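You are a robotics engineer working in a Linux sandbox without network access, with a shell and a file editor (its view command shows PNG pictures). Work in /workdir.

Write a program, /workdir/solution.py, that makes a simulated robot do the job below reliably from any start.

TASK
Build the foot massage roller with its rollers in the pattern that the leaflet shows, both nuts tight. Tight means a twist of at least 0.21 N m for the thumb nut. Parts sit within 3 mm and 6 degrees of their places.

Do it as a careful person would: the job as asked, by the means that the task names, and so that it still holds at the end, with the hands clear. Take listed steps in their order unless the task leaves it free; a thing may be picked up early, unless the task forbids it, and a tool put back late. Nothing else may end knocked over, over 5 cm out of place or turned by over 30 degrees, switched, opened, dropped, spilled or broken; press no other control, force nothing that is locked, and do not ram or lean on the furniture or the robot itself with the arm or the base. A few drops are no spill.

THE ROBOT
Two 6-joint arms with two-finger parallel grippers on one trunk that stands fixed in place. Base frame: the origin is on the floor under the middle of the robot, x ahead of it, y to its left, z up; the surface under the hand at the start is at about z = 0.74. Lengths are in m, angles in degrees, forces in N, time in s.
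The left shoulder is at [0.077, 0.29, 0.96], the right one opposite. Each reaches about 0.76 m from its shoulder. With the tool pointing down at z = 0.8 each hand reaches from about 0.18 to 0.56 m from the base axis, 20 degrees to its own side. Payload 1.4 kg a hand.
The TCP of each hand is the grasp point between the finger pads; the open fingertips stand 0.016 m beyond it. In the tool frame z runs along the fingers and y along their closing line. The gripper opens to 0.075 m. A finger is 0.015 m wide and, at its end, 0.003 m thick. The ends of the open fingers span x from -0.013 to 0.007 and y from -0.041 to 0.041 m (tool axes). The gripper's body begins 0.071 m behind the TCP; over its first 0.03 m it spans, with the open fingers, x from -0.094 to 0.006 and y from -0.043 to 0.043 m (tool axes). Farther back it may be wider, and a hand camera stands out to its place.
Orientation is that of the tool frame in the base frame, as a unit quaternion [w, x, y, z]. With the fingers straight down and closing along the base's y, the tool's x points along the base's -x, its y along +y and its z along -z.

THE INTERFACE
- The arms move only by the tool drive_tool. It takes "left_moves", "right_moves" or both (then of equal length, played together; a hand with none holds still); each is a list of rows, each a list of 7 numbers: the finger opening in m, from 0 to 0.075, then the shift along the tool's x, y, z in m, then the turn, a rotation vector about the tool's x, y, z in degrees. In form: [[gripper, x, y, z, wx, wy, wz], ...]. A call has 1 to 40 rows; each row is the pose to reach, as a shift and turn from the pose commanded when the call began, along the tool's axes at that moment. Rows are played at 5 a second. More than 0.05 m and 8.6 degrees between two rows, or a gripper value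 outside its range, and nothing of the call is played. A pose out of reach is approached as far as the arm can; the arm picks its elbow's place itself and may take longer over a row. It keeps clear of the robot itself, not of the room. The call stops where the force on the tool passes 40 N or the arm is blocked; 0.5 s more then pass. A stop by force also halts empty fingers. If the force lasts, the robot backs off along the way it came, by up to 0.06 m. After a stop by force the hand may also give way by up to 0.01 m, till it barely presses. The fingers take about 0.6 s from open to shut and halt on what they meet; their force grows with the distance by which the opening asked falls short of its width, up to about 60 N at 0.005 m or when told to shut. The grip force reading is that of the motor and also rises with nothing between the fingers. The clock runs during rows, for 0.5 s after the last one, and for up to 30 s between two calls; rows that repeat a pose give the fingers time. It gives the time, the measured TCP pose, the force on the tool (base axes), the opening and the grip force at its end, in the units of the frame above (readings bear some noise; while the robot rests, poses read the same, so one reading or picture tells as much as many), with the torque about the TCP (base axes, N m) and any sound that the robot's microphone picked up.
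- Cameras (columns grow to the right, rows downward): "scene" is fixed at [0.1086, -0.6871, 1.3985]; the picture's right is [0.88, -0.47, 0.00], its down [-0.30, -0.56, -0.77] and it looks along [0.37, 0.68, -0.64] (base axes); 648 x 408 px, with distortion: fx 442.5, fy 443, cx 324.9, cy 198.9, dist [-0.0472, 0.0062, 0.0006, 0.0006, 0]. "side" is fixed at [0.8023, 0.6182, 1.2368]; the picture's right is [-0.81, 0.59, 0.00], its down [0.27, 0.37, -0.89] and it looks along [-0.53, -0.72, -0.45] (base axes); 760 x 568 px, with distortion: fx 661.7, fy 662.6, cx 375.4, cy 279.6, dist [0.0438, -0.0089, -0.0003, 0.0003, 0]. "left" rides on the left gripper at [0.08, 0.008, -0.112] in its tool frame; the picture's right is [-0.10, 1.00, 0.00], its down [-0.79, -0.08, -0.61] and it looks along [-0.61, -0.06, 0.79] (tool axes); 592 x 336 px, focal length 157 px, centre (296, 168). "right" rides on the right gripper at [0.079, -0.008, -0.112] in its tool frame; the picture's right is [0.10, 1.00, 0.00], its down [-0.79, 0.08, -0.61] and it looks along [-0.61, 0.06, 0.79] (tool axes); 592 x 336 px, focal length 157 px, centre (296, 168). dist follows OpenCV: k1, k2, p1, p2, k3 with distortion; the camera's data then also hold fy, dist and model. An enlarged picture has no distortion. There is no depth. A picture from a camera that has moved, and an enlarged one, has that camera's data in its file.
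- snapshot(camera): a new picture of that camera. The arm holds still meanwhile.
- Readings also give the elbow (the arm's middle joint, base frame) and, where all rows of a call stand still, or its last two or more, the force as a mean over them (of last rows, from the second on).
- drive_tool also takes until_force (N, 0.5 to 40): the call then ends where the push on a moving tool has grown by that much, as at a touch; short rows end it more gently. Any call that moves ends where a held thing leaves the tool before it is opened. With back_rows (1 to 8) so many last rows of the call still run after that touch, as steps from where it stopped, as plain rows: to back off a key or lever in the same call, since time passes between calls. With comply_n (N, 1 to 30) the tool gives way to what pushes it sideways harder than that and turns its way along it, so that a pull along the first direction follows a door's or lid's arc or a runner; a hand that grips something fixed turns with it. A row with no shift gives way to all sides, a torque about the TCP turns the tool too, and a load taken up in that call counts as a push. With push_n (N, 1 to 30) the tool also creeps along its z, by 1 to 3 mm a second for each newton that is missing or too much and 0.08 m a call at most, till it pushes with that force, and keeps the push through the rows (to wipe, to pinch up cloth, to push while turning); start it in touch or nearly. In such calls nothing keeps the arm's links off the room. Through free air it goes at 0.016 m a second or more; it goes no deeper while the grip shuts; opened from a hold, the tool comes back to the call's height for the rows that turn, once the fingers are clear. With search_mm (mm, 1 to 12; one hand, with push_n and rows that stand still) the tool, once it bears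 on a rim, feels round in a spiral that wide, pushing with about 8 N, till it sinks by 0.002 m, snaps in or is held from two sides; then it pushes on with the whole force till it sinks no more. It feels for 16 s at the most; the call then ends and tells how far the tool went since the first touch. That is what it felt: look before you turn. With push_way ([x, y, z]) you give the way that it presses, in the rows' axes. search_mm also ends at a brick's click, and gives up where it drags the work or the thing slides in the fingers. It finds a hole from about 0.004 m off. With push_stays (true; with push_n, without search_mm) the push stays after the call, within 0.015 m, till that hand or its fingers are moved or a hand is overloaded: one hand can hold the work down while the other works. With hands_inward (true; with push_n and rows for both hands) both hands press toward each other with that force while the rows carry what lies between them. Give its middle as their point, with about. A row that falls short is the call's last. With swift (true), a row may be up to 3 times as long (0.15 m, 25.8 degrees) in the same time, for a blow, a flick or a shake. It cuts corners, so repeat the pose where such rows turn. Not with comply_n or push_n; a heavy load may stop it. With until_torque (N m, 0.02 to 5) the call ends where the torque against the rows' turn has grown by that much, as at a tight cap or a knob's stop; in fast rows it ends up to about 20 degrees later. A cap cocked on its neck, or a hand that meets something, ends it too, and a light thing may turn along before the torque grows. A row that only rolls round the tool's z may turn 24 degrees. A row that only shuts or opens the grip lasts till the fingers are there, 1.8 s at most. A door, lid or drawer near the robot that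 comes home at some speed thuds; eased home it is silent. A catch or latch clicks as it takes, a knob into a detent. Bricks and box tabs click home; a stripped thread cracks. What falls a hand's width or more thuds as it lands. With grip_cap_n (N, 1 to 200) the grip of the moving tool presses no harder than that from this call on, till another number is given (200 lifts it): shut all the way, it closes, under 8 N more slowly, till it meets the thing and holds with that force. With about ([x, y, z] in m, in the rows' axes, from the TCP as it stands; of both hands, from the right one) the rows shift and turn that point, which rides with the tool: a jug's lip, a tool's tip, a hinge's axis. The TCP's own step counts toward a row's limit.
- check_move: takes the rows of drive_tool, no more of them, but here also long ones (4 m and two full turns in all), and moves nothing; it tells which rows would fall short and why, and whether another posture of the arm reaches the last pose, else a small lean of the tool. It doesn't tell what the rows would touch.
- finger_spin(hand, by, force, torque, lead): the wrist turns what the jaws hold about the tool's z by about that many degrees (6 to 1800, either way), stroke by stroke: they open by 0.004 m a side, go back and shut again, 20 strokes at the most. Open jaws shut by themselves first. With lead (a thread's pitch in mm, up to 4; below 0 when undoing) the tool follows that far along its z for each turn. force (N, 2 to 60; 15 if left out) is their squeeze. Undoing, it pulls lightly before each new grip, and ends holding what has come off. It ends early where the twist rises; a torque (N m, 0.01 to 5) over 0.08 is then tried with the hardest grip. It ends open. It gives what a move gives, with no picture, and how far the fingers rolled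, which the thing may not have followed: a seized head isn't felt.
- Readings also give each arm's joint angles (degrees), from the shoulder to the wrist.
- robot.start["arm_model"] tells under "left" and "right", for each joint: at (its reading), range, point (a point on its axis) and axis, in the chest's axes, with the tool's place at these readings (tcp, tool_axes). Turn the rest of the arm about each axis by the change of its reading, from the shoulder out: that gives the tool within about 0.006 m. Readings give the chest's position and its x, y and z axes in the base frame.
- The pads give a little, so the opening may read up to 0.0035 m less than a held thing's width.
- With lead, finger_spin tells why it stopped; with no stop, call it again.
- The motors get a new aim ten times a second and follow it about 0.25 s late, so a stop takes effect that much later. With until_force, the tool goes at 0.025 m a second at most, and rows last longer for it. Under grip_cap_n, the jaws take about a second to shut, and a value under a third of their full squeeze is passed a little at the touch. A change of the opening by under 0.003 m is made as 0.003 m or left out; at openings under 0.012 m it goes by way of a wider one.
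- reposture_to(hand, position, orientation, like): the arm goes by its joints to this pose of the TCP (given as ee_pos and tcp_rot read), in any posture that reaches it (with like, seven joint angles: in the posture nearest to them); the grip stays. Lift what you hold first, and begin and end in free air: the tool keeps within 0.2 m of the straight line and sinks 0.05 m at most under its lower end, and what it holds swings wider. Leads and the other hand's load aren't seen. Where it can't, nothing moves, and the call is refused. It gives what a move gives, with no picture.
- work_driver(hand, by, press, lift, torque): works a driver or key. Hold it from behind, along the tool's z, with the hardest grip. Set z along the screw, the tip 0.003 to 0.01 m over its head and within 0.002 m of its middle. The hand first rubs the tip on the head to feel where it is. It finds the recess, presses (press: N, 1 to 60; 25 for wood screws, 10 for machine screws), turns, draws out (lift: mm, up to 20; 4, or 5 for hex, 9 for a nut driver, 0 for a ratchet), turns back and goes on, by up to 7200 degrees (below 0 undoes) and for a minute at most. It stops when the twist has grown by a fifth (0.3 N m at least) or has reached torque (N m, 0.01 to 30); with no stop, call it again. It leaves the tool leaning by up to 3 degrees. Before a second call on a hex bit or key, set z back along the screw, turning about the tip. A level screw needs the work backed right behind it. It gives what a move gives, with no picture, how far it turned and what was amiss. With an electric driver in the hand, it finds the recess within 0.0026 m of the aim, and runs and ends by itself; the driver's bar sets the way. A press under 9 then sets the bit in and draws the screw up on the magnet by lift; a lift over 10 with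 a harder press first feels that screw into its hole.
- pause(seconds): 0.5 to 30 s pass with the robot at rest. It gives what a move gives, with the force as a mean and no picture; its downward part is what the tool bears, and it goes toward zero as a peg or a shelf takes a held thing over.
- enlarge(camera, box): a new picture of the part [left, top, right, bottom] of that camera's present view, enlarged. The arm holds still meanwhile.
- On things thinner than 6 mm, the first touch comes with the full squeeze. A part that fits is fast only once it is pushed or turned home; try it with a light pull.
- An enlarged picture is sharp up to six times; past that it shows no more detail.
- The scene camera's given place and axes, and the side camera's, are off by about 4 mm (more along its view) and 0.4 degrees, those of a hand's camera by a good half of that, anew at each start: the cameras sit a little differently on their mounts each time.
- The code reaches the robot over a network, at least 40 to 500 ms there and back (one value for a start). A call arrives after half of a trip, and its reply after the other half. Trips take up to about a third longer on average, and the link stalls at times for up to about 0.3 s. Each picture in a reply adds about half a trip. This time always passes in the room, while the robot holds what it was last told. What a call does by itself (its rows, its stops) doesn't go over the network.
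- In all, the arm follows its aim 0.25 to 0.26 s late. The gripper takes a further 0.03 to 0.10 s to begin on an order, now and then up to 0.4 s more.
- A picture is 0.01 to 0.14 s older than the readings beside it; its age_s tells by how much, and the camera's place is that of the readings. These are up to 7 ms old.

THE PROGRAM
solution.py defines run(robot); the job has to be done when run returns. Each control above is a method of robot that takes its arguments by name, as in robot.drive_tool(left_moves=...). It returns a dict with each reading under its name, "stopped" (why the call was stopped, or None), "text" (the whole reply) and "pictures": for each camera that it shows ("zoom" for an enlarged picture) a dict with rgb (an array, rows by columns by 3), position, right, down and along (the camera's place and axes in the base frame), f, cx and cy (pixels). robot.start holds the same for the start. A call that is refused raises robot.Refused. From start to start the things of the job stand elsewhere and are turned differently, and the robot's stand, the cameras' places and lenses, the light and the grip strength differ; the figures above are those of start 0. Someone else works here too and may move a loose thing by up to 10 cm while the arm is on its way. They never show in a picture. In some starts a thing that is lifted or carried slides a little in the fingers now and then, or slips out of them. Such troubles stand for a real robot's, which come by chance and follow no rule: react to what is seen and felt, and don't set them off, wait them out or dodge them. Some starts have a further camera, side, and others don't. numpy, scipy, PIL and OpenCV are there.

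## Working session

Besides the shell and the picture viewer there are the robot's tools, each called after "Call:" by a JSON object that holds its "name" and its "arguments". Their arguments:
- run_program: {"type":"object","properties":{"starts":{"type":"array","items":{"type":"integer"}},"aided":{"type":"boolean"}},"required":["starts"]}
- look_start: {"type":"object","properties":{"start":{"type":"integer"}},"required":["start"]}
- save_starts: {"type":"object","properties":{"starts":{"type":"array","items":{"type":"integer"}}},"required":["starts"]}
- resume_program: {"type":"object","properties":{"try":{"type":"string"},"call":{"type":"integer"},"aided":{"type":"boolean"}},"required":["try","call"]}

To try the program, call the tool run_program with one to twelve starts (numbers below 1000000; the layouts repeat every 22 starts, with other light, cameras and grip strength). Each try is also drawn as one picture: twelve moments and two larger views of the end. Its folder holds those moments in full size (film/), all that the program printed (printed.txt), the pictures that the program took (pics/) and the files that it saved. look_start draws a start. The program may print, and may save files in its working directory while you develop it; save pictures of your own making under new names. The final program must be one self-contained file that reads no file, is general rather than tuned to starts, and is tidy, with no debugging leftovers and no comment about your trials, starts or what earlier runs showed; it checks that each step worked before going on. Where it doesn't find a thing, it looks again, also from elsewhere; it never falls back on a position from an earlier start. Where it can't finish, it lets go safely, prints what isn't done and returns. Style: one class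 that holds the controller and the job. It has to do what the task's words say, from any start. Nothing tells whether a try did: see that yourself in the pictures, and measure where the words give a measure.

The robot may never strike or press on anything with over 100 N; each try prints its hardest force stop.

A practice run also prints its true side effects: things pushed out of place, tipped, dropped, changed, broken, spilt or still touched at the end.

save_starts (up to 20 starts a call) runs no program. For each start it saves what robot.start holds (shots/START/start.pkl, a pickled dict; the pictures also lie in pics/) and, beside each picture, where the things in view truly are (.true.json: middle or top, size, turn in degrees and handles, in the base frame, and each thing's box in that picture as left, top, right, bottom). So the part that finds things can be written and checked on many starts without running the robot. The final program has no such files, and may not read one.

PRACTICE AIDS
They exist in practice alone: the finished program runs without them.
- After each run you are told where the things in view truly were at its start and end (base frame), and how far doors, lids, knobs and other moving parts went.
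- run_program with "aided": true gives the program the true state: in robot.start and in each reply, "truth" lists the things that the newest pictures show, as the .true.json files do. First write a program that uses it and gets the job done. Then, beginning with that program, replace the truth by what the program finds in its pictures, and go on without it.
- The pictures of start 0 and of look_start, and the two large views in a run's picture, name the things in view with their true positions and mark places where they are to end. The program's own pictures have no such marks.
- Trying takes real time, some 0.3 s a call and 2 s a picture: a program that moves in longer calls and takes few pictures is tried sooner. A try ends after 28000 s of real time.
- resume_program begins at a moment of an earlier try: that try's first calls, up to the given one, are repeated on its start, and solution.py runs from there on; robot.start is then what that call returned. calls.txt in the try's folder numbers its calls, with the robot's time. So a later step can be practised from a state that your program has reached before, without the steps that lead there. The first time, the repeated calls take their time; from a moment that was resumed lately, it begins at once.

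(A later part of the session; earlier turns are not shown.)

```bash
cd /workdir; cat src/g_hands.py
```

```text
    # ------------------------------------------------------------------------ handling

    def miss(self, arm, pose, points):
        """How far the points, which ride with the tool, are from where this pose would put them."""
        way = difference(self.tool(arm), pose)
        shifts = way[:3] + np.cross(way[3:], points - pose[0])
        return max(*norm(shifts * [1, 1, 0.3]), 0.04 * norm(way[3:]))

    def settle(self, arm, pose, points, tolerance=0.0012):
        """Moves to a pose and corrects till the points that ride with the tool are in place."""
        for correction in range(8):
            if self.miss(arm, pose, points) < tolerance:
                return
            self.glide(arm, pose)
            if correction and (self.tool(arm)[0] - pose[0])[2] > 0.01:
                self.relax(arm)
                self.glide(arm, raised(pose, HOVER))
                raise Setback(f"something is in the {arm.hand} hand's way")

    def squeeze(self, arm, gap):
        arm.gap = gap
        self.play(arm, [arm.command] * 2)

    def let_go(self, arm, gap):
        """Stops pushing, then opens the fingers."""
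        self.play(arm, [self.joints(arm.hand)])
        self.squeeze(arm, gap)

    def choose(self, seat, things):
        """A thing for the seat, how to take it and how to put it there, if one grasp does both."""
        lifts = (seat.approach, *np.arange(0, seat.entry - 0.015 if seat.axle else 0.001, 0.012)[::-1])
        puts = self.holds(seat, lifts, -FIRST_STROKE * (seat.kind == "nut"))
        for slack in (SLACK, SLACK / 2):
            options = [(take.cost + puts[key].cost + thing.tried.count(key), key, thing, take)
                       for thing in things if thing.kind == seat.kind
                       for key, take in self.holds(thing, (HOVER, 0), slack=slack).items() if key in puts]
            if options:
                _, key, thing, take = min(options, key=lambda option: option[0])
                thing.tried.append(key)
                return thing, take, puts[key]
        return None

    def pick(self, thing, hold):
        arm, before = hold.arm, pose_of(thing)
        arm.gap = hold.gap
        self.hover(arm, hold.pose, HOVER)
        view = self.register(self.view(arm.hand, around(thing, 0.02)))
        racked = stands_in(self.rack, thing)
        beside = [other for other in self.everything()
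                  if in_sight(view.p, thing.p[None], solids([other]))[0]]
        if pin_down([view], thing, beside, 0.001 if racked else 0.006, 2) < SEEN:
            thing.p, thing.R = before
            raise Setback(f"the {thing.kind} is no longer where it was")
        pose = compose(pose_of(thing), compose(invert(before), hold.pose))
        self.glide(arm, raised(pose, 0.7 * HOVER))
        self.settle(arm, pose, pose[0][None])
        grip = compose(invert(self.tool(arm)), pose_of(thing))
        self.squeeze(arm, 0)
        self.check_grip(arm, thing)
        arm.held, arm.grip = thing, (grip[0] * [1, 0, 1], grip[1])
        arm.taken = place(thing, 2 * self.rack.half[2] * racked), pose
        self.loose.remove(thing)
        self.glide(arm, raised(self.tool(arm), HOVER))

    def grips(self, arm, thing):
        return -0.005 < self.opening(arm) - 2 * thing.half[0] < 0.002

    def check_grip(self, arm, thing):
        if not self.grips(arm, thing):
            raise Setback(f"the {thing.kind} is not between the fingers")

    def inspect(self, seat):
        """Views of a seat from every camera that sees it, by which the axles' lean is measured."""
        region = seat.p * [1, 1, 0] + box_corners((-0.03, 0.03), np.array([-1, 1]) * (0.03 + seat.half[1]),
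                                                  (BOARD_Z, 0.93))
        cameras = [camera for camera, stand in self.stands.items()
                   if in_sight(stand.p, region, self.blockers(camera)).sum() > 3]
        views = [self.register(self.view(camera, region, ahead=False)) for camera in (*self.arms, *cameras)]
        views = [view for view in views if view.trusted or view.camera in self.arms]
        axles = [each for each in self.seats if each.kind == "axle" and each.part]
        for axle in axles:
            axle.part.p, axle.part.R = pose_of(axle)
            axle.part.cov = spread(0.0001, [0.9, 0.9, 0], lever=0.054 * Z)
        if axles:
            fit(views, [axle.part for axle in axles], self.everything(), narrowing(0.0025))
        return views

    def measure_grip(self, arm, views):
        """Finds how the held part sits between the fingers."""
        held, (p, R) = arm.held, self.tool(arm)
        self.check_grip(arm, held)
        held.p, held.R = compose((p, R), arm.grip)
        seek(views, [held], self.everything(held), grid(0.01, 0.0015, 0.01, step=0.0015) @ R.T,
             [rotation(a * R[:, 1]) for a in np.radians(np.arange(-12, 13, 1.5))], 0.0015, 8)
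        held.cov = spread(0.002, [2, 2, 2 * (held.kind == "rail")], held.R)
        fit(views, [held], self.everything(), narrowing(0.0018))
        arm.grip = compose(invert((p, R)), pose_of(held))

    def tool_for(self, arm, seat, lift):
        """The tool pose that brings the held part in line with its seat, so far above it."""
        turn = np.eye(3)
        for k in (1, 2) if seat.kind == "rail" else (2,):
            axis = turn @ arm.held.R[:, k]
            turn = swing(axis * np.sign(axis @ seat.R[:, k]), seat.R[:, k]) @ turn
        return compose((seat.p + lift * seat.R[:, 2], turn @ arm.held.R), invert(arm.grip))

    def height(self, arm, seat):
        return (arm.held.p - seat.p) @ seat.R[:, 2]

    def line_up(self, arm, seat, exactly):
        """Brings the held part right over its seat, by what the cameras see of both.

        Unless it is to be done exactly, a small correction needs no further look. An axle is
        aimed a little short, since its tip strays away from the shoulder as the arm comes down.
        """
        lift = seat.entry + 0.004
        short = 0.0012 * (seat.kind == "axle") * unit((arm_root(arm.hand) - seat.p) * [1, 1, 0])
        for _ in range(4):
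            self.measure_grip(arm, self.inspect(seat))
            if seat.axle:
                p, R = pose_of(seat.axle.part)
                seat.p, seat.R = p + (seat.p - p)[2] * R[:, 2], R
            mouths = seat.p + np.array([(0, y, lift - seat.half[2])
                                        for y in (STUD_SEATS if seat.kind == "rail" else (0,))]) @ seat.R.T
            goal = compose((short, np.eye(3)), self.tool_for(arm, seat, lift))
            miss = self.miss(arm, goal, mouths)
            self.settle(arm, goal, mouths, 0.0007 if exactly else 0.0012)
            if miss < (0.0015 if exactly else 0.004):
                return

    def lower(self, arm, seat, lift):
        """Lowers the held part along its seat's axis; tells if it got that far.

        A blocked arm pushes aslant, so a part that catches is eased in by a plumb push.
        """
        (p, R), speed = self.tool(arm), 0.01 if lift > seat.entry - 0.03 else 0.025
        self.glide(arm, (p + min(lift - self.height(arm, seat), 0) * seat.R[:, 2], R), speed, free=False)
        if self.height(arm, seat) > lift + 0.0035:
            push = self.joints(arm.hand) + self.effort(arm, arm.held.p - seat.half[2] * Z, -5 * Z)
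            self.play(arm, [push] * 3 + [arm.command] * 2)
        return self.height(arm, seat) < lift + 0.0035

    def feel_in(self, arm, seat):
        """Works the held part round on what it has caught on, then sets it straight again."""
        self.play(arm, [self.joints(arm.hand) + self.effort(arm, arm.held.p, -2 * Z)] * 2)
        down = -Z @ self.read_pose(arm.hand)[1]
        if not self.play(arm, [arm.command] * 2, push_n=5, push_way=down.tolist(), search_mm=3):
            self.relax(arm)
        self.measure_grip(arm, self.inspect(seat))
        self.glide(arm, self.tool_for(arm, seat, self.height(arm, seat)), free=False)

    def slide_in(self, arm, seat, lift):
        """Lowers the held part step by step; tells if it is far enough in to be let go.

        The rail, once it is on both studs, may still have to find the tips of the axles.
        """
        stops = [*np.arange(seat.entry - 0.009, lift, -0.025), lift]
        if all(self.lower(arm, seat, stop) for stop in stops):
            return True
        self.measure_grip(arm, self.inspect(seat))
        for _ in range(2 if self.on_studs(arm, seat) else 0):
            self.feel_in(arm, seat)
            if self.lower(arm, seat, lift):
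                return True
        return self.height(arm, seat) < (seat.entry - 0.014 if seat.axle else 0.004)

    def on_studs(self, arm, seat):
        return seat.kind == "rail" and self.height(arm, seat) < seat.entry - 0.007

    def insert(self, arm, seat, lift):
        """Works the held part into its seat, following an axle's lean, which it then takes out."""
        way_in = Record(**vars(seat))
        for attempt in range(8):
            self.line_up(arm, way_in, attempt > 0 or seat.kind in ("axle", "rail"))
            if self.start_thread(arm, seat) if seat.kind == "nut" else self.slide_in(arm, way_in, lift):
                if seat.axle:
                    upright = self.tool_for(arm, seat, max(self.height(arm, seat), 0.002))
                    self.settle(arm, upright, arm.held.p[None], 0.0008)
                return
            stuck = self.on_studs(arm, seat)
            self.glide(arm, self.tool_for(arm, way_in, seat.entry + 0.008), 0.025, free=False)
            if stuck:
                break
        raise Setback(f"the {seat.kind} does not go into its place")

    def release(self, arm, retreat):
        thing, arm.held = arm.held, None
        self.let_go(arm, 2 * thing.half[0] + 0.008)
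        self.glide(arm, raised(self.tool(arm), retreat), 0.1)

    def deliver(self, arm, seat, pose, lift=0.0):
        """Leaves the held part in a seat or on a bare spot, where the tool has it at about this pose."""
        self.hover(arm, pose, seat.approach)
        if seat.entry:
            self.insert(arm, seat, lift)
        else:
            self.register(self.view(arm.hand))
            for clear in (0.012, 0.001):
                self.glide(arm, raised(self.tool(arm), clear + (seat.p - arm.held.p)[2]), free=False)
            self.loose.append(body(seat.kind, np.r_[arm.held.p[:2], seat.p[2]], seat.R))
        self.release(arm, seat.approach - (arm.held.p - seat.p)[2])

    def bring(self, seats):
        """Brings a part to the first of the seats that a grasp allows; tells if there was one."""
        for seat in seats:
            choice = self.choose(seat, self.loose)
            if choice:
                thing, take, put = choice
                self.pick(thing, take)
                self.deliver(put.arm, seat, put.pose, put.lift)
                return True
        return False

    def stopovers(self, seat):
        """Bare spots on the board from which one grasp would bring a part to the seat."""
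        planes = solids(self.everything(self.board, self.table))
        places = self.board.p + (grid(0.1, 0.25, 0, step=0.05) - 0.02 * X) @ self.board.R.T
        standing = [self.frame.R] if seat.kind != "axle" else []
        lying = [rot_z(a) @ rot_y(math.pi / 2) for a in (0, 0.8, -0.8, 1.6) if seat.kind != "rail"]
        parts = [thing for thing in self.loose if thing.kind == seat.kind]
        for thing, R in itertools.product(parts[:1], standing + lying):
            bare = [p for p in resting(self.board, seat.kind, places, R)
                    if distances(p + surface(seat.kind) @ R.T, planes).min() > 0.025]
            for p in sorted(bare, key=lambda p: 2 * p[0] + norm(p - thing.p))[:6]:
                spot = place(body(seat.kind, p, R), 0)
                if self.choose(seat, [spot]):
                    yield spot

    # ------------------------------------------------------------------------ screwing

    def progress(self, arm, stroke):
        """The number of the pose that the tool has got to."""
        return int(np.argmin([norm(difference(pose, self.tool(arm))[3:]) for pose in stroke]))

    def on_thread(self, thing):
        return any(seat.kind == thing.kind == "nut" and norm((thing.p - seat.p)[:2]) < 0.0025
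                   and (thing.p - seat.p)[2] < seat.entry - 0.001 for seat in self.seats)

    def start_thread(self, arm, seat):
        """Sets the held nut on its stud and gives it a first turn; unless it took, that is undone."""
        self.lower(arm, seat, seat.entry - 0.008)
        start = self.tool_for(arm, seat, self.height(arm, seat))
        stroke = [orbited(start, seat.p, -degrees) for degrees in range(0, FIRST_STROKE, 6)]
        self.follow(arm, stroke[1:], self.effort(arm, arm.held.p, -3 * Z), until_torque=RUNNING_TWIST)
        self.measure_grip(arm, self.inspect(seat))
        if self.on_thread(arm.held):
            return True
        self.follow(arm, stroke[self.progress(arm, stroke)::-1])
        return False

    def plan_stroke(self, seat):
        """The hand that turns the nut with the most ease, and its poses for one stroke, clockwise."""
        shape, options = patches(gripper_shape(round(NUT_GAP * 1000))[1]), []
        for arm, tilt in itertools.product(self.arms.values(), (20, 30, 40)):
            planes = self.obstacles(arm, seat.p, seat.part)
            poses = [compose(raised(pose_of(seat), 0.001), pinch("nut", yaw, tilt))
                     for yaw in range(160, -161, -STROKE_STEP)]
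            strains = [max(self.strain(arm, raised(pose, lift)) for lift in (0, seat.approach))
                       if clearance(shape, pose, planes) > 0.003 else math.inf for pose in poses]
            for length, first in itertools.product(range(7, 23), range(len(poses) - 6)):
                stroke = slice(first, first + length)
                options.append((max(strains[stroke]) + 80 / len(poses[stroke]), arm, poses[stroke]))
        cost, arm, stroke = min(options, key=lambda option: option[0])
        if cost == math.inf:
            raise Setback("there is no room to turn the nut")
        return arm, stroke

    def twist(self, arm, seat, degrees):
        """Turns a resisting nut on in small steps, by so many degrees at most; tells the twist felt."""
        start, most = self.tool(arm), 0.0
        for step in range(3, degrees, 3):
            self.follow(arm, [orbited(start, seat.p, -step)])
            most = max(most, self.reading[arm.hand + "_wrist_torque"][2])
            if most > AMPLE_TWIST:
                break
        return most

    def tighten(self, seat):
        """Runs a started nut down, stroke by stroke, till it is tight on the rail."""
        arm, stroke = self.plan_stroke(seat)
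        arm.gap = NUT_GAP
        self.hover(arm, stroke[-1], seat.approach)
        lift = self.confirm(seat)
        self.glide(arm, raised(stroke[-1], lift))
        for _ in range(600 // len(stroke)):
            self.follow(arm, [raised(pose, lift) for pose in stroke[self.progress(arm, stroke)::-1]])
            lift = self.confirm(seat)
            poses = [raised(pose, lift) for pose in stroke]
            self.settle(arm, poses[0], poses[0][0][None], 0.0015)
            self.squeeze(arm, 0)
            self.check_grip(arm, seat)
            press = self.effort(arm, seat.part.p, -3 * Z * (lift > seat.entry - 0.004))
            resisted = self.follow(arm, poses[1:], press, until_torque=RUNNING_TWIST)
            left_over = STROKE_STEP * (len(poses) - self.progress(arm, poses))
            felt = self.twist(arm, seat, min(left_over, 45)) if resisted else 0
            self.let_go(arm, NUT_GAP)
            if felt > ENOUGH_TWIST and self.confirm(seat) < 0.0015:
                self.glide(arm, raised(self.tool(arm), seat.approach))
                return
        raise Setback("the nut does not run down its stud")

    # ------------------------------------------------------------------------ the job

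    def look_for_part(self, seat, views):
        """Notes whether a part sits in the seat; a nut may sit anywhere on its stud."""
        seat.part, thing = None, body(seat.kind, seat.p, seat.R)
        scenery = self.everything()
        shifts = (np.arange(0, seat.entry, 0.001)[:, None] * Z if seat.kind == "nut"
                  else grid(0.002, 0.002, 0, step=0.001))
        seek(views, [thing], scenery, shifts, [np.eye(3)], 0.0015)
        thing.cov = spread(0.001, [1, 1, seat.kind == "rail"])
        fit(views, [thing], scenery, narrowing(0.002))
        thing.cov = None
        off = (thing.p - seat.p) * [1, 1, seat.kind != "nut"]
        if certainty(views, thing, solids([])) > SEEN and norm(off) < (0.0045 if seat.axle else 0.0025):
            seat.part = thing

    def confirm(self, seat):
        """Makes sure that a part is in its seat; tells how far it stands above its final place."""
        self.look_for_part(seat, self.inspect(seat))
        if not seat.part:
            raise Setback(f"the {seat.kind} is not seen in its place")
        return (seat.part.p - seat.p)[2]

    def free_hands(self):
        """Puts back what a hand holds, opens the fingers and withdraws the arms."""
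        for arm in sorted(self.arms.values(), key=lambda arm: self.tool(arm)[0][2]):
            if arm.held and self.grips(arm, arm.held) and not self.on_thread(arm.held):
                self.deliver(arm, *arm.taken)
            arm.held = None
            if not arm.gap:
                self.let_go(arm, min(self.opening(arm) + 0.012, MAX_GAP))
            self.rest(arm)

    def reseat_rollers(self, views):
        """Fits those top rollers anew that hold their axle too far aslant for the rail."""
        for seat in [seat for seat in self.seats if seat.axle][-len(AXLE_SEATS):]:
            self.look_for_part(seat, views)
            if seat.part and norm((seat.part.p - seat.p)[:2]) > 0.0015:
                self.loose.append(seat.part)
                seat.part = None
                self.fill(seat)

    def mount(self, seat, again):
        """Puts a part in its seat; after a setback, it first surveys everything anew."""
        if again:
            self.free_hands()
            views = self.sweep()
            self.check_frame(views)
            self.look_for_part(seat, views)
            self.take_stock(views)
            if seat.kind == "rail" and not seat.part:
                self.reseat_rollers(views)
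        if not seat.part:
            if not (self.bring([seat]) or self.bring(self.stopovers(seat)) and self.bring([seat])):
                raise Setback(f"no {seat.kind} can be brought to its place")
            self.confirm(seat)
        if seat.kind == "nut":
            self.tighten(seat)

    def persist(self, purpose, step):
        """Repeats a step till it works out; the step is told whether it has been tried before."""
        for attempt in range(ATTEMPTS):
            try:
                return step(attempt > 0)
            except Setback as setback:
                self.report(setback)
        raise Setback(f"{ATTEMPTS} attempts to {purpose} have failed")

    def report(self, setback):
        print(f"Setback: {setback}.")

    def fill(self, seat):
        self.persist(f"fit the {seat.kind}", partial(self.mount, seat))

    def withdraw(self):
        try:
            self.persist("withdraw the hands", lambda _: self.free_hands())
        except Setback as setback:
            print(f"As {setback}, they let go where they are.")
            for arm in self.arms.values():
                if arm.held:
                    with suppress(Setback):
                        self.glide(arm, raised(self.tool(arm), -0.008), 0.025, free=False)
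                        self.release(arm, HOVER)

    def build(self):
        done = 0
        try:
            self.persist("find the kit", self.prepare)
            for seat in self.seats:
                self.fill(seat)
                done += 1
            print("The massage roller is built and both nuts are tight.")
        except Setback as setback:
            undone = ", ".join(seat.kind for seat in self.seats[done:]) or "everything"
            print(f"Giving up, as {setback}. Not fitted: {undone}.")
        self.withdraw()


def run(robot):
    RollerBuilder(robot).build()
```

```bash
cd /workdir; cat src/d_control.py
```

```text
# ---------------------------------------------------------------------------- the robot

# How far each joint trails its command for friction, and its torque per radian of lag.
FRICTION = np.radians([0.25, 0.9, 0.6, 0.55, 0.55, 0.45])
STIFFNESS = np.array([80, 80, 80, 10, 10, 10])
AHEAD_BOX = [148, 0, 444, 168]
FINGER_BOX = [222, 120, 370, 204]
GOOD_MATCH = 0.62
BERTH = 0.035
SLACK = 0.01
ATTEMPTS = 6
NUT_GAP = 0.044
FIRST_STROKE = 90
STROKE_STEP = 8
ASSEMBLY = box_corners((-0.03, 0.03), (-0.11, 0.11), (-0.02, 0.14))

# Twists in N m as the wrist reads them, which includes up to 0.1 of its own friction.
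RUNNING_TWIST = 0.2
ENOUGH_TWIST = 0.36
AMPLE_TWIST = 0.46

# Where the left hand looks from, as x and y from the frame, and yaw; the right one mirrors it.
LOOKOUTS = ((-0.02, 0.02, -15), (-0.06, 0.1, -60), (-0.12, 0.06, 0), (-0.14, 0.2, 20),
            (-0.12, 0.33, -15), (-0.02, 0.33, 0), (0.05, 0.25, -10), (0.03, 0.1, 10))


class Setback(Exception):
    """A step did not work out."""


class RollerBuilder:
    """Drives the arms, keeps track of the kit and assembles it."""

    def __init__(self, robot):
        self.robot = robot
        self.reading = robot.start
        self.lenses = {name: picture(data) for name, data in robot.start["pictures"].items()}
        self.stands = {}
        for name in sorted(self.lenses.keys() - SIDE.keys()):
            p, R = stated_pose(robot.start["pictures"][name])
            self.stands[name] = Record(p=p, R=R, cov=spread(0.012, 0.8))
        self.arms = {hand: Record(hand=hand, command=self.joints(hand), aim=self.joints(hand),
                                  gap=MAX_GAP, errors=0 * ERROR_SIGMA, cov=np.diag(ERROR_SIGMA ** 2),
                                  friction=0.8 * FRICTION, mount=None, looked_from=np.zeros(6),
                                  lead=np.zeros(6), held=None, grip=None, taken=None)
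                     for hand in SIDE}
        self.table = body("table", TABLE_Z * Z)
        self.furniture = [self.table, body("plate", (0.04, 0, 0.821)), body("mast", (-0.05, 0, 1.3)),
                          *(body("shoulder", arm_root(hand)) for hand in SIDE)]
        self.frame = self.board = self.rack = None
        self.fixture, self.loose, self.seats = [], [], []
        self.sweeps = 0

    # ------------------------------------------------------------------------ readings

    def call(self, control, **arguments):
        try:
            return control(**arguments)
        except self.robot.Refused as refusal:
            raise Setback(f"the robot refused an order: {refusal}") from None

    def read_pose(self, hand):
        w, *xyz = self.reading[hand + "_tcp_rot"]
        return np.array(self.reading[hand + "_ee_pos"]), Rotation.from_quat([*xyz, w]).as_matrix()

    def joints(self, hand):
        """The joint angles that agree best with both their own readings and the tool's."""
        side = SIDE[hand]
        joints = np.radians(np.delete(self.reading[hand + "_joint angles"], 2) - [0, 0, 90, 90, 90, 0])
        joints *= [-side, 1, 1, 1, side, side]
        slope = jacobian(hand, joints)
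        doubt = slope @ slope.T + np.diag([0.01, 0.01, 0.01, 2, 2, 2])
        discord = difference(self.read_pose(hand), forward(hand, joints))
        return joints + slope.T @ np.linalg.solve(doubt, discord)

    def tool(self, arm):
        """Where the tool is."""
        return true_pose(arm.hand, self.joints(arm.hand), arm.errors)

    def opening(self, arm):
        return self.reading[arm.hand + "_finger_gap"]

    def other(self, arm):
        return next(other for other in self.arms.values() if other is not arm)

    def limb(self, arm, links=True, joints=None):
        """The solids of a hand and its arm, as they stand unless joint angles are given."""
        joints = self.joints(arm.hand) if joints is None else joints
        hand = moved_planes(gripper_shape(round(self.opening(arm) * 1000))[0],
                            true_pose(arm.hand, joints, arm.errors))
        return np.r_[hand, arm_solids(arm.hand, joints, arm.errors)] if links else hand

    def everything(self, *but):
        parts = self.loose + [seat.part for seat in self.seats] + [arm.held for arm in self.arms.values()]
        return [thing for thing in self.furniture + self.fixture + parts if thing and thing not in but]

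    def obstacles(self, arm, work, *but):
        """The solids that a hand has to avoid at a place of work, with a berth for the idle arm."""
        idle = self.other(arm)
        return np.r_[solids(self.everything(*but)),
                     self.limb(idle, joints=self.aside(idle, work)) - [0, 0, 0, BERTH]]

    # ------------------------------------------------------------------------ moving

    def play(self, arm, path, **options):
        """Commands one set of joint angles after another; tells if an option stopped that.

        Where a call stops, the robot takes the pose reached as its command; where it falls
        short, only that pose's turn.
        """
        path = [joints for ends in zip([arm.command, *path], path)
                for joints in joint_path(arm.hand, ends, 0.045, 8.2)]
        for first in range(0, len(path), 40):
            chunk = path[first:first + 40]
            back = invert(forward(arm.hand, arm.command))
            moves = [compose(back, forward(arm.hand, joints)) for joints in chunk]
            rows = [np.r_[arm.gap, p, np.degrees(rotvec(R))].tolist() for p, R in moves]
            self.reading = self.call(self.robot.drive_tool, **{arm.hand + "_moves": rows}, **options)
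            if arm.held:
                arm.held.p, arm.held.R = compose(self.tool(arm), arm.grip)
            arm.command, stopped = chunk[-1], self.reading["stopped"]
            if stopped:
                arm.command = arm.aim = self.joints(arm.hand)
                if not options:
                    raise Setback(f"a move was {stopped}")
                return True
            if "out of reach" in self.reading["text"]:
                arm.command = inverse(arm.hand, forward(arm.hand, arm.command)[0],
                                      self.read_pose(arm.hand)[1])
                if np.abs(arm.command - self.joints(arm.hand)).max() > math.radians(12):
                    arm.command = self.joints(arm.hand)
                    raise Setback(f"a place is out of the {arm.hand} hand's reach")
        return False

    def follow(self, arm, poses, effort=0.0, **options):
        """Takes the tool through the poses, each joint's command leading by its friction."""
        path = np.array([joints_for(arm.hand, pose, arm.errors) for pose in (*poses, poses[-1])])
        leads = [np.zeros(6)]
        for change in np.diff([self.joints(arm.hand), *path], axis=0):
            leads.append(np.clip(leads[-1] + change / 0.0015, -1, 1))
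        arm.aim, arm.lead = path[-1], leads[-1]
        return self.play(arm, path + arm.friction * leads[1:] + effort, **options)

    def glide(self, arm, pose, speed=0.05, free=True):
        """Moves in a straight line. Through free air, that also teaches how far the joints trail."""
        p, R = self.tool(arm)
        way = difference(pose, (p, R))
        shares = np.linspace(0, 1, 2 + int(max(norm(way[:3]) / (0.2 * speed), norm(way[3:]) / 0.1)))
        self.follow(arm, [(p + s * way[:3], rotation(s * way[3:]) @ R) for s in shares[1:]])
        if free:
            short = (arm.aim - self.joints(arm.hand)) * (np.abs(arm.lead) == 1)
            limit = 0.02 if len(shares) == 2 else 0.005
            arm.command = arm.command - 0.3 * np.clip(short, -limit, limit)
            arm.friction = np.clip(arm.friction + 0.1 * short * arm.lead, 0.4 * FRICTION, 1.3 * FRICTION)

    def effort(self, arm, point, force):
        """How far the joints' commands have to lead to exert a force at a point."""
        wrench = np.r_[force, np.cross(point - self.tool(arm)[0], force)]
        return jacobian(arm.hand, self.joints(arm.hand)).T @ wrench / STIFFNESS

    def relax(self, arm):
        """Makes the pose reached the command, by an upward pull that stops at the least force."""
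        self.play(arm, [arm.command + self.effort(arm, self.tool(arm)[0], 5 * Z)] * 2, until_force=0.5)

    def route(self, arm, goal):
        """The lowest way to the goal that keeps the hand and its load clear of everything."""
        planes = np.r_[solids(self.everything(arm.held)), self.limb(self.other(arm)) - [0, 0, 0, 0.01]]
        points = gripper_shape(round(max(self.opening(arm), arm.gap) * 1000))[1]
        if arm.held:
            points = np.r_[points, arm.grip[0] + surface(arm.held.kind) @ arm.grip[1].T]
        start = self.joints(arm.hand)
        ends = [forward(arm.hand, joints) for joints in (start, goal)]
        shape, options = patches(points), []
        for height in np.arange(min(p[2] for p, _ in ends), 1.15, 0.02):
            vias = [within_range(inverse(arm.hand, np.r_[p[:2], max(p[2], height)], R))
                    for p, R in ends]
            stations = [start, *vias, goal]
            poses = [true_pose(arm.hand, joints, arm.errors)
                     for joints in [start, *joint_path(arm.hand, stations, 0.015, 5)]]
            room = np.array([clearance(shape, pose, planes, BERTH) for pose in poses])
            places = np.array([p[:2] for p, _ in poses])
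            need = np.minimum(*[room[k] - 0.003 + norm(places - places[k]) for k in (0, -1)])
            options.append((np.sum(np.maximum(np.minimum(need, BERTH) - room, 0) ** 3), stations))
            if not options[-1][0]:
                break
        return joint_path(arm.hand, min(options, key=lambda option: option[0])[1])

    def travel(self, arm, goal):
        """Moves to far joint angles; falling short with nothing in the way, it sets out anew."""
        for _ in range(3):
            self.play(arm, [*self.route(arm, goal), goal, goal])
            if np.abs(self.joints(arm.hand) - goal).max() < math.radians(4):
                return
            if norm(self.reading[arm.hand + "_wrist_force"]) > 14:
                break
            arm.command = self.joints(arm.hand)
        raise Setback(f"the {arm.hand} arm fell short of its goal")

    def stance(self, arm, p, yaw, least_tilt):
        """Joint angles that put the hand at a place, tilted no more than their range demands."""
        for tilt in range(least_tilt, 90, 3):
            joints = joints_for(arm.hand, (np.array(p), attitude(yaw, tilt)), arm.errors)
            if joint_room(joints) > 5 and joints[2] > math.radians(-53):
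                return joints
        raise Setback(f"a place is out of the {arm.hand} hand's reach")

    def aside(self, arm, *places):
        """The joint angles at which an idle arm keeps away from the places and watches the frame."""
        side, middle = SIDE[arm.hand], self.frame.p if self.frame else WORK_PLACE
        y = max([min(side * middle[1] + 0.3, 0.37), *(min(side * p[1] + 0.22, 0.47) for p in places)])
        return self.stance(arm, (0.35, side * y, 1.0), side * np.interp(y, (0.37, 0.47), (-50, -30)), 45)

    def rest(self, arm, *places):
        goal = self.aside(arm, *places)
        if np.abs(self.joints(arm.hand) - goal).max() > 0.15:
            self.travel(arm, goal)

    def reach(self, arm, goal):
        """Travels to joint angles; the other arm makes way for that, then comes near to watch."""
        ends = [forward(arm.hand, joints)[0] for joints in (self.joints(arm.hand), goal)]
        self.rest(self.other(arm), *ends)
        self.travel(arm, goal)
        self.rest(self.other(arm), ends[1])

    def hover(self, arm, pose, height):
        self.reach(arm, joints_for(arm.hand, raised(pose, height), arm.errors))

    # ------------------------------------------------------------------------ looking

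    def enlarged(self, camera, box):
        return self.call(self.robot.enlarge, camera=camera, box=box)["pictures"]["zoom"]

    def view(self, camera, *regions, ahead=True):
        """New pictures by one camera: close-ups of the regions, and what is ahead of a hand."""
        arm = self.arms.get(camera)
        view = self.hand_view(arm, self.joints(camera)) if arm else Record(**vars(self.stands[camera]))
        boxes = [box_around(self.lenses[camera], view, points) for points in regions]
        boxes = [box for box in [AHEAD_BOX if arm and ahead else None, *boxes] if box]
        taken = [self.enlarged(camera, box) for box in boxes]
        if arm and taken:
            read = compose(stated_pose(taken[-1]), invert(arm.mount))
            view = self.hand_view(arm, inverse(camera, *read))
        view.camera, view.pictures = camera, [picture(data) for data in taken]
        view.cov = view.prior = view.cov + spread(0.00015, 0.015)
        view.blockers = self.blockers(camera)
        return view

    def blockers(self, camera):
        return np.concatenate([self.limb(arm, hand != camera) for hand, arm in self.arms.items()])

    def hand_view(self, arm, joints):
        """Where a hand's camera is expected; as the joints move, play, warp and drift change."""
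        keep, moved = np.ones_like(ERROR_SIGMA), np.abs(joints - arm.looked_from)
        keep[PLAY], keep[WARP] = np.exp(-moved / 0.01), np.exp(-moved / 0.5)
        keep[DRIFT] = np.exp(-norm(moved))
        arm.looked_from, arm.errors = joints, arm.errors * keep
        arm.cov = arm.cov * np.outer(keep, keep) + np.diag((1 - keep ** 2) * ERROR_SIGMA ** 2)
        pose = camera_pose(arm.hand, joints, arm.errors, arm.mount)
        slope = np.array([difference(camera_pose(arm.hand, joints, arm.errors + nudge, arm.mount), pose)
                          for nudge in 1e-5 * np.eye(len(keep))]).T / 1e-5
        return Record(p=pose[0], R=pose[1], cov=slope @ arm.cov @ slope.T, slope=slope)

    def learn(self, view):
        """Corrects a camera's stand or arm by where a fit has put its view."""
        arm = self.arms.get(view.camera)
        if not arm:
            self.stands[view.camera] = Record(p=view.p, R=view.R, cov=view.cov)
            return
        gain = arm.cov @ view.slope.T @ np.linalg.inv(view.prior)
        expected = camera_pose(arm.hand, arm.looked_from, arm.errors, arm.mount)
        arm.errors = arm.errors + gain @ difference((view.p, view.R), expected)
        arm.cov = arm.cov - gain @ (view.prior - view.cov) @ gain.T

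    def matched(self, view, R, cov):
        """A copy of the view that has been fitted to what stands fast, from these axes and this far off."""
        copy = Record(**{**vars(view), "R": R, "cov": cov})
        reach = 2 * math.sqrt(np.trace(cov[:3, :3]) + 0.1 * np.trace(cov[3:, 3:]))
        marks = self.fixture + [seat.part for seat in self.seats if seat.part and seat.kind == "rail"]
        fit([copy], marks, self.everything(), narrowing(np.clip(reach, 0.0015, 0.006)))
        seen = sum(mark.seen for mark in marks)
        copy.support = sum(mark.seen * mark.support for mark in marks) / (seen + 10)
        return copy

    def register(self, view):
        """The view fitted to the fixture, which teaches where its camera is, unless they do not match."""
        best = self.matched(view, view.R, view.cov)
        if 0 < best.support < GOOD_MATCH:
            turn = best_view_turn(view, self.fixture, view.p, 0.048, 0.008)
            rough = self.matched(view, turn @ view.R, spread(0.006, 1))
            other = self.matched(rough, rough.R, view.cov)
            if other.support > max(best.support + 0.1, GOOD_MATCH):
                best = other
        if best.support > SEEN:
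            view = best
            self.learn(view)
        view.trusted, view.cov = view is best, None
        return view

    def find_fixture(self):
        """Finds the frame, with the board and the rack that belong to it, in the fixed cameras."""
        middle, region = WORK_PLACE * [1, 1, 0], box_corners((0.25, 0.65), (-0.3, 0.3), (BOARD_Z, STUD_TOP))
        for cameras in (list(self.stands), *([camera] for camera in self.stands)):
            fixture = [body("frame", middle + BASE_TOP * Z), body("board", middle + BOARD_Z * Z),
                       body("rack", middle + [0.08, -0.222, BOARD_Z + 0.015])]
            views = [self.view(camera, region) for camera in cameras]
            seek(views, fixture, [], grid(0.18, 0.26, 0, step=0.012),
                 [rot_z(a) for a in np.radians(range(-15, 16, 3))], 0.012)
            if seek(views, fixture, [], grid(0.015, 0.015, 0, step=0.003),
                    [rot_z(a) for a in np.radians(np.arange(-3, 3.1, 0.5))], 0.005) > 0.25:
                self.frame, self.board, self.rack = self.fixture = fixture
                return
        raise Setback("the base frame is not in view")

    def calibrate(self, arm):
        """Finds how the camera sits on the hand, then roughly how far the arm's readings are off."""
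        data = self.enlarged(arm.hand, FINGER_BOX)
        arm.mount = p, R = compose(invert(self.read_pose(arm.hand)), stated_pose(data))
        view = Record(p=p, R=R, cov=spread(0.003, 0.25), pictures=[picture(data)], blockers=solids([]))
        tips = body("fingertips", np.zeros(3))
        seek([view], [tips], [], grid(0.006, 0.006, 0.009, step=0.001) @ R.T, [np.eye(3)], 0.001)
        view.p, tips.p = p - tips.p, np.zeros(3)
        fit([view], [tips], [], narrowing(0.0015))
        on_hand = slice(MOUNT.start, AIM.stop)
        arm.errors[on_hand] = difference((view.p, view.R), arm.mount)
        arm.cov[on_hand, on_hand] = view.cov + spread(0.0004, 0)

        view = self.view(arm.hand)
        wrist = chain(arm.hand, arm.looked_from)[0][4]
        for span, step in ((0.15, 0.025), (0.03, 0.008)):
            turn = best_view_turn(view, self.fixture, wrist, span, step)
            view.p, view.R = wrist + turn @ (view.p - wrist), turn @ view.R
        return self.register(view)
```

```bash
cd /workdir; cat x3.py; cat spy.py; cat harness.py; cat mk.sh rs.sh; head -c 1500 runs/036_start770007/calls.txt; ls runs/036_start770007/film; ls runs/036_start770007/pics | tail -60 | tr '\n' ' '
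```

```text
def main(robot):
    import resource
    if round(robot.start['left_ee_pos'][0] * 1e4) % 3 == 0: robot.start['pictures'].pop('side', None)
    b = B(robot); b.build()
    note(b, 'NOTE rss', resource.getrusage(0).ru_maxrss // 1024)
    if b.seats and all(s.part for s in b.seats): mark(b, 'DONE')

def feel(b, arm, seat, *more):
    h = arm.hand
    note(b, *more, 'off', (arm.held.p - seat.p) * 1e3 if arm.held else '', 'lag', difference(b.tool(arm), b.aimed(arm)) * MM, b.reading[h + '_wrist_force'], b.opening(arm) * 1e3)
LAST = [0, None]
_certainty = certainty
def certainty(views, thing, planes):
    LAST[:] = _certainty(views, thing, planes), thing; return LAST[0]
class B(RollerBuilder):
    score = property(lambda b: LAST[0]); found = property(lambda b: LAST[1])
    def aimed(b, arm): return true_pose(arm.hand, arm.aim, arm.errors)
    def choose(b, seat, things):
        r = super().choose(seat, things)
        if things is not b.loose: return r
        if not r: note(b, 'NOTE nochoice'); return r
        thing, take, put = r
        note(b, 'choose', b.seats.index(seat) if seat in b.seats else 'S', thing.kind, 'up' if is_upright(thing) else 'LYING', (thing.p - b.frame.p), take.arm.hand, take.style, take.cost, put.cost, put.lift, round(heading(put.pose[1][:, 1]) - 90)); return r
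    def pick(b, thing, hold):
        p = pose_of(thing); LAST[0] = 0
        try: super().pick(thing, hold)
        finally: note(b, 'pick', b.score, b.opening(hold.arm) * 1e3, difference(pose_of(hold.arm.taken[0]), p) * MM if hold.arm.held else '')
        mark(b, 'held')
    def measure_grip(b, arm, views):
        t = arm.held; p = pose_of(t); super().measure_grip(arm, views); b.views = views
        note(b, ' seen', [v.camera[:2] + '?' * (not v.trusted) for v in views], difference(pose_of(t), p) * MM, t.seen, t.support)
    def line_up(b, arm, seat, e):
        super().line_up(arm, seat, e)
        if seat.axle and seat.entry > .05: RollerBuilder.look_for_part(b, seat, b.views); note(b, ' empty', b.score, b.found.support); seat.part = None
    def settle(b, arm, pose, points, tol=.0012):
        n = b.robot.n; m = b.miss(arm, pose, points); super().settle(arm, pose, points, tol); note(b, ' settle', m * 1e3, b.robot.n - n, b.miss(arm, pose, points) * 1e3)
    def lower(b, arm, seat, lift, *a):
        n = b.robot.n; r = super().lower(arm, seat, lift, *a); feel(b, arm, seat, ' lower', lift * 1e3, r, 'pushed' * (b.robot.n - n - 1)); return r
    def look_for_part(b, seat, views):
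        super().look_for_part(seat, views); t = b.found
        note(b, 'part', seat.kind, bool(seat.part), b.score, t.support, t.seen, difference(pose_of(t), pose_of(seat)) * MM)
    def take_stock(b, views):
        r = super().take_stock(views); note(b, 'stock', r, len(b.loose), sum(not s.part for s in b.seats)); return r
    def twist(b, arm, seat, d):
        n = b.robot.n; r = super().twist(arm, seat, d); note(b, 'twist', d, b.robot.n - n, r); return r
    def plan_stroke(b, seat):
        r = super().plan_stroke(seat); note(b, 'stroke', r[0].hand, len(r[1]), round(math.degrees(math.acos(-r[1][0][1][2, 2])))); return r
    def report(b, e): note(b, 'SETBACK', e); mark(b, 'setback')
    def fill(b, seat): mark(b, b.seats.index(seat)); super().fill(seat)
    def feel_in(b, arm, seat):
        h = b.height(arm, seat); super().feel_in(arm, seat); note(b, 'NOTE search', h * 1e3, b.height(arm, seat) * 1e3)
    def register(b, view):
        b.S = []; p = view.p; v = super().register(view)
        if len(b.S) > 1: note(b, 'reg', v.camera, *b.S, norm(v.p - p) * 1e3)
        return v
    def matched(b, *a):
        r = super().matched(*a); b.S.append(r.support); return r
    def relax(b, arm):
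        p = b.tool(arm); f = b.reading[arm.hand + '_wrist_force']; super().relax(arm); note(b, 'NOTE relax', bool(b.reading['stopped']))
    def prepare(b, again=False):
        super().prepare(again); note(b, 'NOTE', ''.join(s.kind[0] for s in b.seats[4:16]), (b.frame.p * 1e3).astype(int)[:2], len(b.stands))
    def breakaway(b, seat):
        arm, stroke = b.plan_stroke(seat); arm.gap = NUT_GAP; pose = stroke[len(stroke) // 2]
        b.travel(arm, joints_for(arm.hand, raised(pose, seat.approach), arm.errors)); b.settle(arm, pose, pose[0][None]); b.squeeze(arm, 0); T = []
        for d in np.arange(1, 12): b.follow(arm, [orbited(pose, seat.p, d)]); T.append(round(-100 * b.reading[arm.hand + '_wrist_torque'][2]))
        note(b, 'NOTE undo', *T); b.squeeze(arm, NUT_GAP); b.glide(arm, raised(b.tool(arm), seat.approach))

import pickle, time, traceback, base64, zlib
np.set_printoptions(precision=2, suppress=True, linewidth=200)
MM = np.array([1e3] * 3 + [57.3] * 3)
STATE = None
class Logged:
    def __init__(s, robot):
        s._r = robot; s.Refused = robot.Refused; s.start = robot.start; s.log = [('start', {}, s.pack(robot.start))]; s.n = 0; s.truth = []
    def pack(s, r):
        r = {k: v for k, v in r.items() if k not in ('scene', 'side', 'left', 'right', 'zoom')}
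        r['pictures'] = {c: {**p, 'rgb': cv2.imencode('.png', p['rgb'], [cv2.IMWRITE_PNG_COMPRESSION, 1])[1]} for c, p in r.get('pictures', {}).items()}
        return r
    def add(s, *e):
        s.n += 1
        if s.n % 40 == 0: s.flush(s.n - 40); s.log = []
        s.log.append(e)
    def flush(s, i): pickle.dump(s.log, open('log%04d.pkl' % i, 'wb'))
    def __getattr__(s, name):
        def f(**k):
            try: r = getattr(s._r, name)(**k)
            except s.Refused as e:
                s.add(name, k, {'refused': str(e)}); raise
            s.truth = r.get('truth') or s.truth
            s.add(name, k, s.pack(r)); return r
        return f
STATES = {}; NOTES = []
def dumps(b):
    d = {k: v for k, v in vars(b).items() if k not in ('robot', 'reading', 'views')}
    d['lenses'] = {c: Record(f=l.f, centre=l.centre, size=l.size) for c, l in b.lenses.items()}
    d['stands'] = {c: Record(p=l.p, R=l.R, cov=l.cov) for c, l in b.stands.items()}
    return zlib.compress(pickle.dumps(d))
def mark(b, label=''):
    STATES[b.robot.n] = dumps(b); note(b, 'MARK', label)
def note(b, *a):
    NOTES.append(f"{b.robot.n} t{b.reading['time_s']:.0f} " + ' '.join(f'{x:.2f}' if isinstance(x, float) else str(x) for x in a))
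def restore(cls, robot, state=None):
    b = cls.__new__(cls); vars(b).update(pickle.loads(zlib.decompress(state or base64.b64decode(STATE)))); b.robot = robot; b.reading = robot.start
    if 'time_s' not in b.reading or 'left_ee_pos' not in b.reading: b.reading = robot.pause(seconds=.5)
    return upgrade(b)
def run(robot):
    r = Logged(robot); t = time.time()
    try: main(r)
    except Exception as e: print(repr(e)); NOTES.append(traceback.format_exc()[-900:])
    print('calls', r.n, 'real', round(time.time() - t), 'cpu', round(time.process_time()))
    r.flush(r.n // 40 * 40); pickle.dump(STATES, open('states.pkl', 'wb')); open('notes.txt', 'w').write('\n'.join(NOTES) + '\n')
def upgrade(b):
    b.table = b.furniture[0]
    if not any(t.kind == "shoulder" for t in b.furniture): b.furniture += [body("shoulder", arm_root(hand)) for hand in SIDE]
    for a in b.arms.values():
        for n, m, keep in ((27, 33, np.r_[0:12, 18:33]), (33, 39, np.r_[0:27, 33:39])):
            if len(a.errors) == n:
                e = np.zeros(m); c = np.diag(ERROR_SIGMA[:m] ** 2 * .1); e[keep] = a.errors; c[np.ix_(keep, keep)] = a.cov; a.errors, a.cov = e, c
    return b
#!/bin/bash
cd /workdir; ./build.sh; cat core.py harness.py spy.py $1 > solution.py; python3 -m py_compile solution.py
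#!/bin/bash
# rs.sh experiment run call
cd /workdir; ./mk.sh $1; python3 -c "
import pickle,base64
print('STATE =',base64.b64encode(pickle.load(open('runs/$2/states.pkl','rb'))[$3]))" >> solution.py
1 0.2 s enlarge
2 0.7 s enlarge
3 4.8 s drive_tool
4 7.5 s drive_tool
5 7.8 s enlarge
6 8.4 s enlarge
7 11.5 s drive_tool
8 11.8 s enlarge
9 15.0 s drive_tool
10 15.3 s enlarge
11 17.8 s drive_tool
12 18.2 s enlarge
13 20.6 s drive_tool
14 20.9 s enlarge
15 22.9 s drive_tool
16 23.3 s enlarge
17 25.5 s drive_tool
18 25.8 s enlarge
19 28.3 s drive_tool
20 28.6 s enlarge
21 32.0 s drive_tool
22 34.9 s drive_tool
23 35.1 s enlarge
24 35.6 s enlarge
25 38.5 s drive_tool
26 38.9 s enlarge
27 42.3 s drive_tool
28 42.7 s enlarge
29 45.3 s drive_tool
30 45.7 s enlarge
31 48.5 s drive_tool
32 48.8 s enlarge
33 50.9 s drive_tool
34 51.2 s enlarge
35 53.5 s drive_tool
36 53.9 s enlarge
37 56.3 s drive_tool
38 56.6 s enlarge
39 60.3 s drive_tool
40 60.6 s enlarge
41 61.1 s enlarge
42 61.5 s enlarge
43 62.0 s enlarge
44 62.5 s enlarge
45 63.2 s enlarge
46 63.7 s enlarge
47 64.2 s enlarge
48 66.6 s drive_tool
49 66.9 s enlarge
50 67.6 s enlarge
51 69.2 s drive_tool
52 69.5 s enlarge
53 70.1 s enlarge
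54 102.5 s drive_tool
55 105.6 s drive_tool
56 105.9 s enlarge
57 106.5 s enlarge
58 108.4 s drive_tool
59 110.2 s drive_tool
60 111.7 s drive_tool
61 113.9 s drive_tool
62 118.5 s drive_tool
63 118.8 s enlarge
64 119.3 s enlarge
65 119.9 s enlarge
66 120.3 s enlarge
67 122.1 s drive_tool
68 123.4 s drive_tool
69 123.7 s enlarge
70 124.2 s enlarge
71 124.7 s enlarge
72 125.1 s enlarge
73 126.8 s drive_tool
74 128.0 s drive_tool
75 129.2 s drive_tool
76 130.5 s drive_tool
77 131.7 s drive_tool
00_0s.png
01_39s.png
02_62s.png
03_132s.png
04_168s.png
05_235s.png
06_296s.png
07_410s.png
08_511s.png
09_729s.png
10_869s.png
11_1012s.png
637_zoom.json 637_zoom.png 638_zoom.json 638_zoom.png 639_zoom.json 639_zoom.png 640_zoom.json 640_zoom.png 641_zoom.json 641_zoom.png 642_zoom.json 642_zoom.png 644_zoom.json 644_zoom.png 646_zoom.json 646_zoom.png 648_zoom.json 648_zoom.png 651_zoom.json 651_zoom.png 653_zoom.json 653_zoom.png 655_zoom.json 655_zoom.png 657_zoom.json 657_zoom.png 659_zoom.json 659_zoom.png 662_zoom.json 662_zoom.png 664_zoom.json 664_zoom.png 666_zoom.json 666_zoom.png 668_zoom.json 668_zoom.png 670_zoom.json 670_zoom.png 672_zoom.json 672_zoom.png 674_zoom.json 674_zoom.png 676_zoom.json 676_zoom.png 678_zoom.json 678_zoom.png 679_zoom.json 679_zoom.png 680_zoom.json 680_zoom.png 681_zoom.json 681_zoom.png 682_zoom.json 682_zoom.png 683_zoom.json 683_zoom.png 684_zoom.json 684_zoom.png 685_zoom.json 685_zoom.png 
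```

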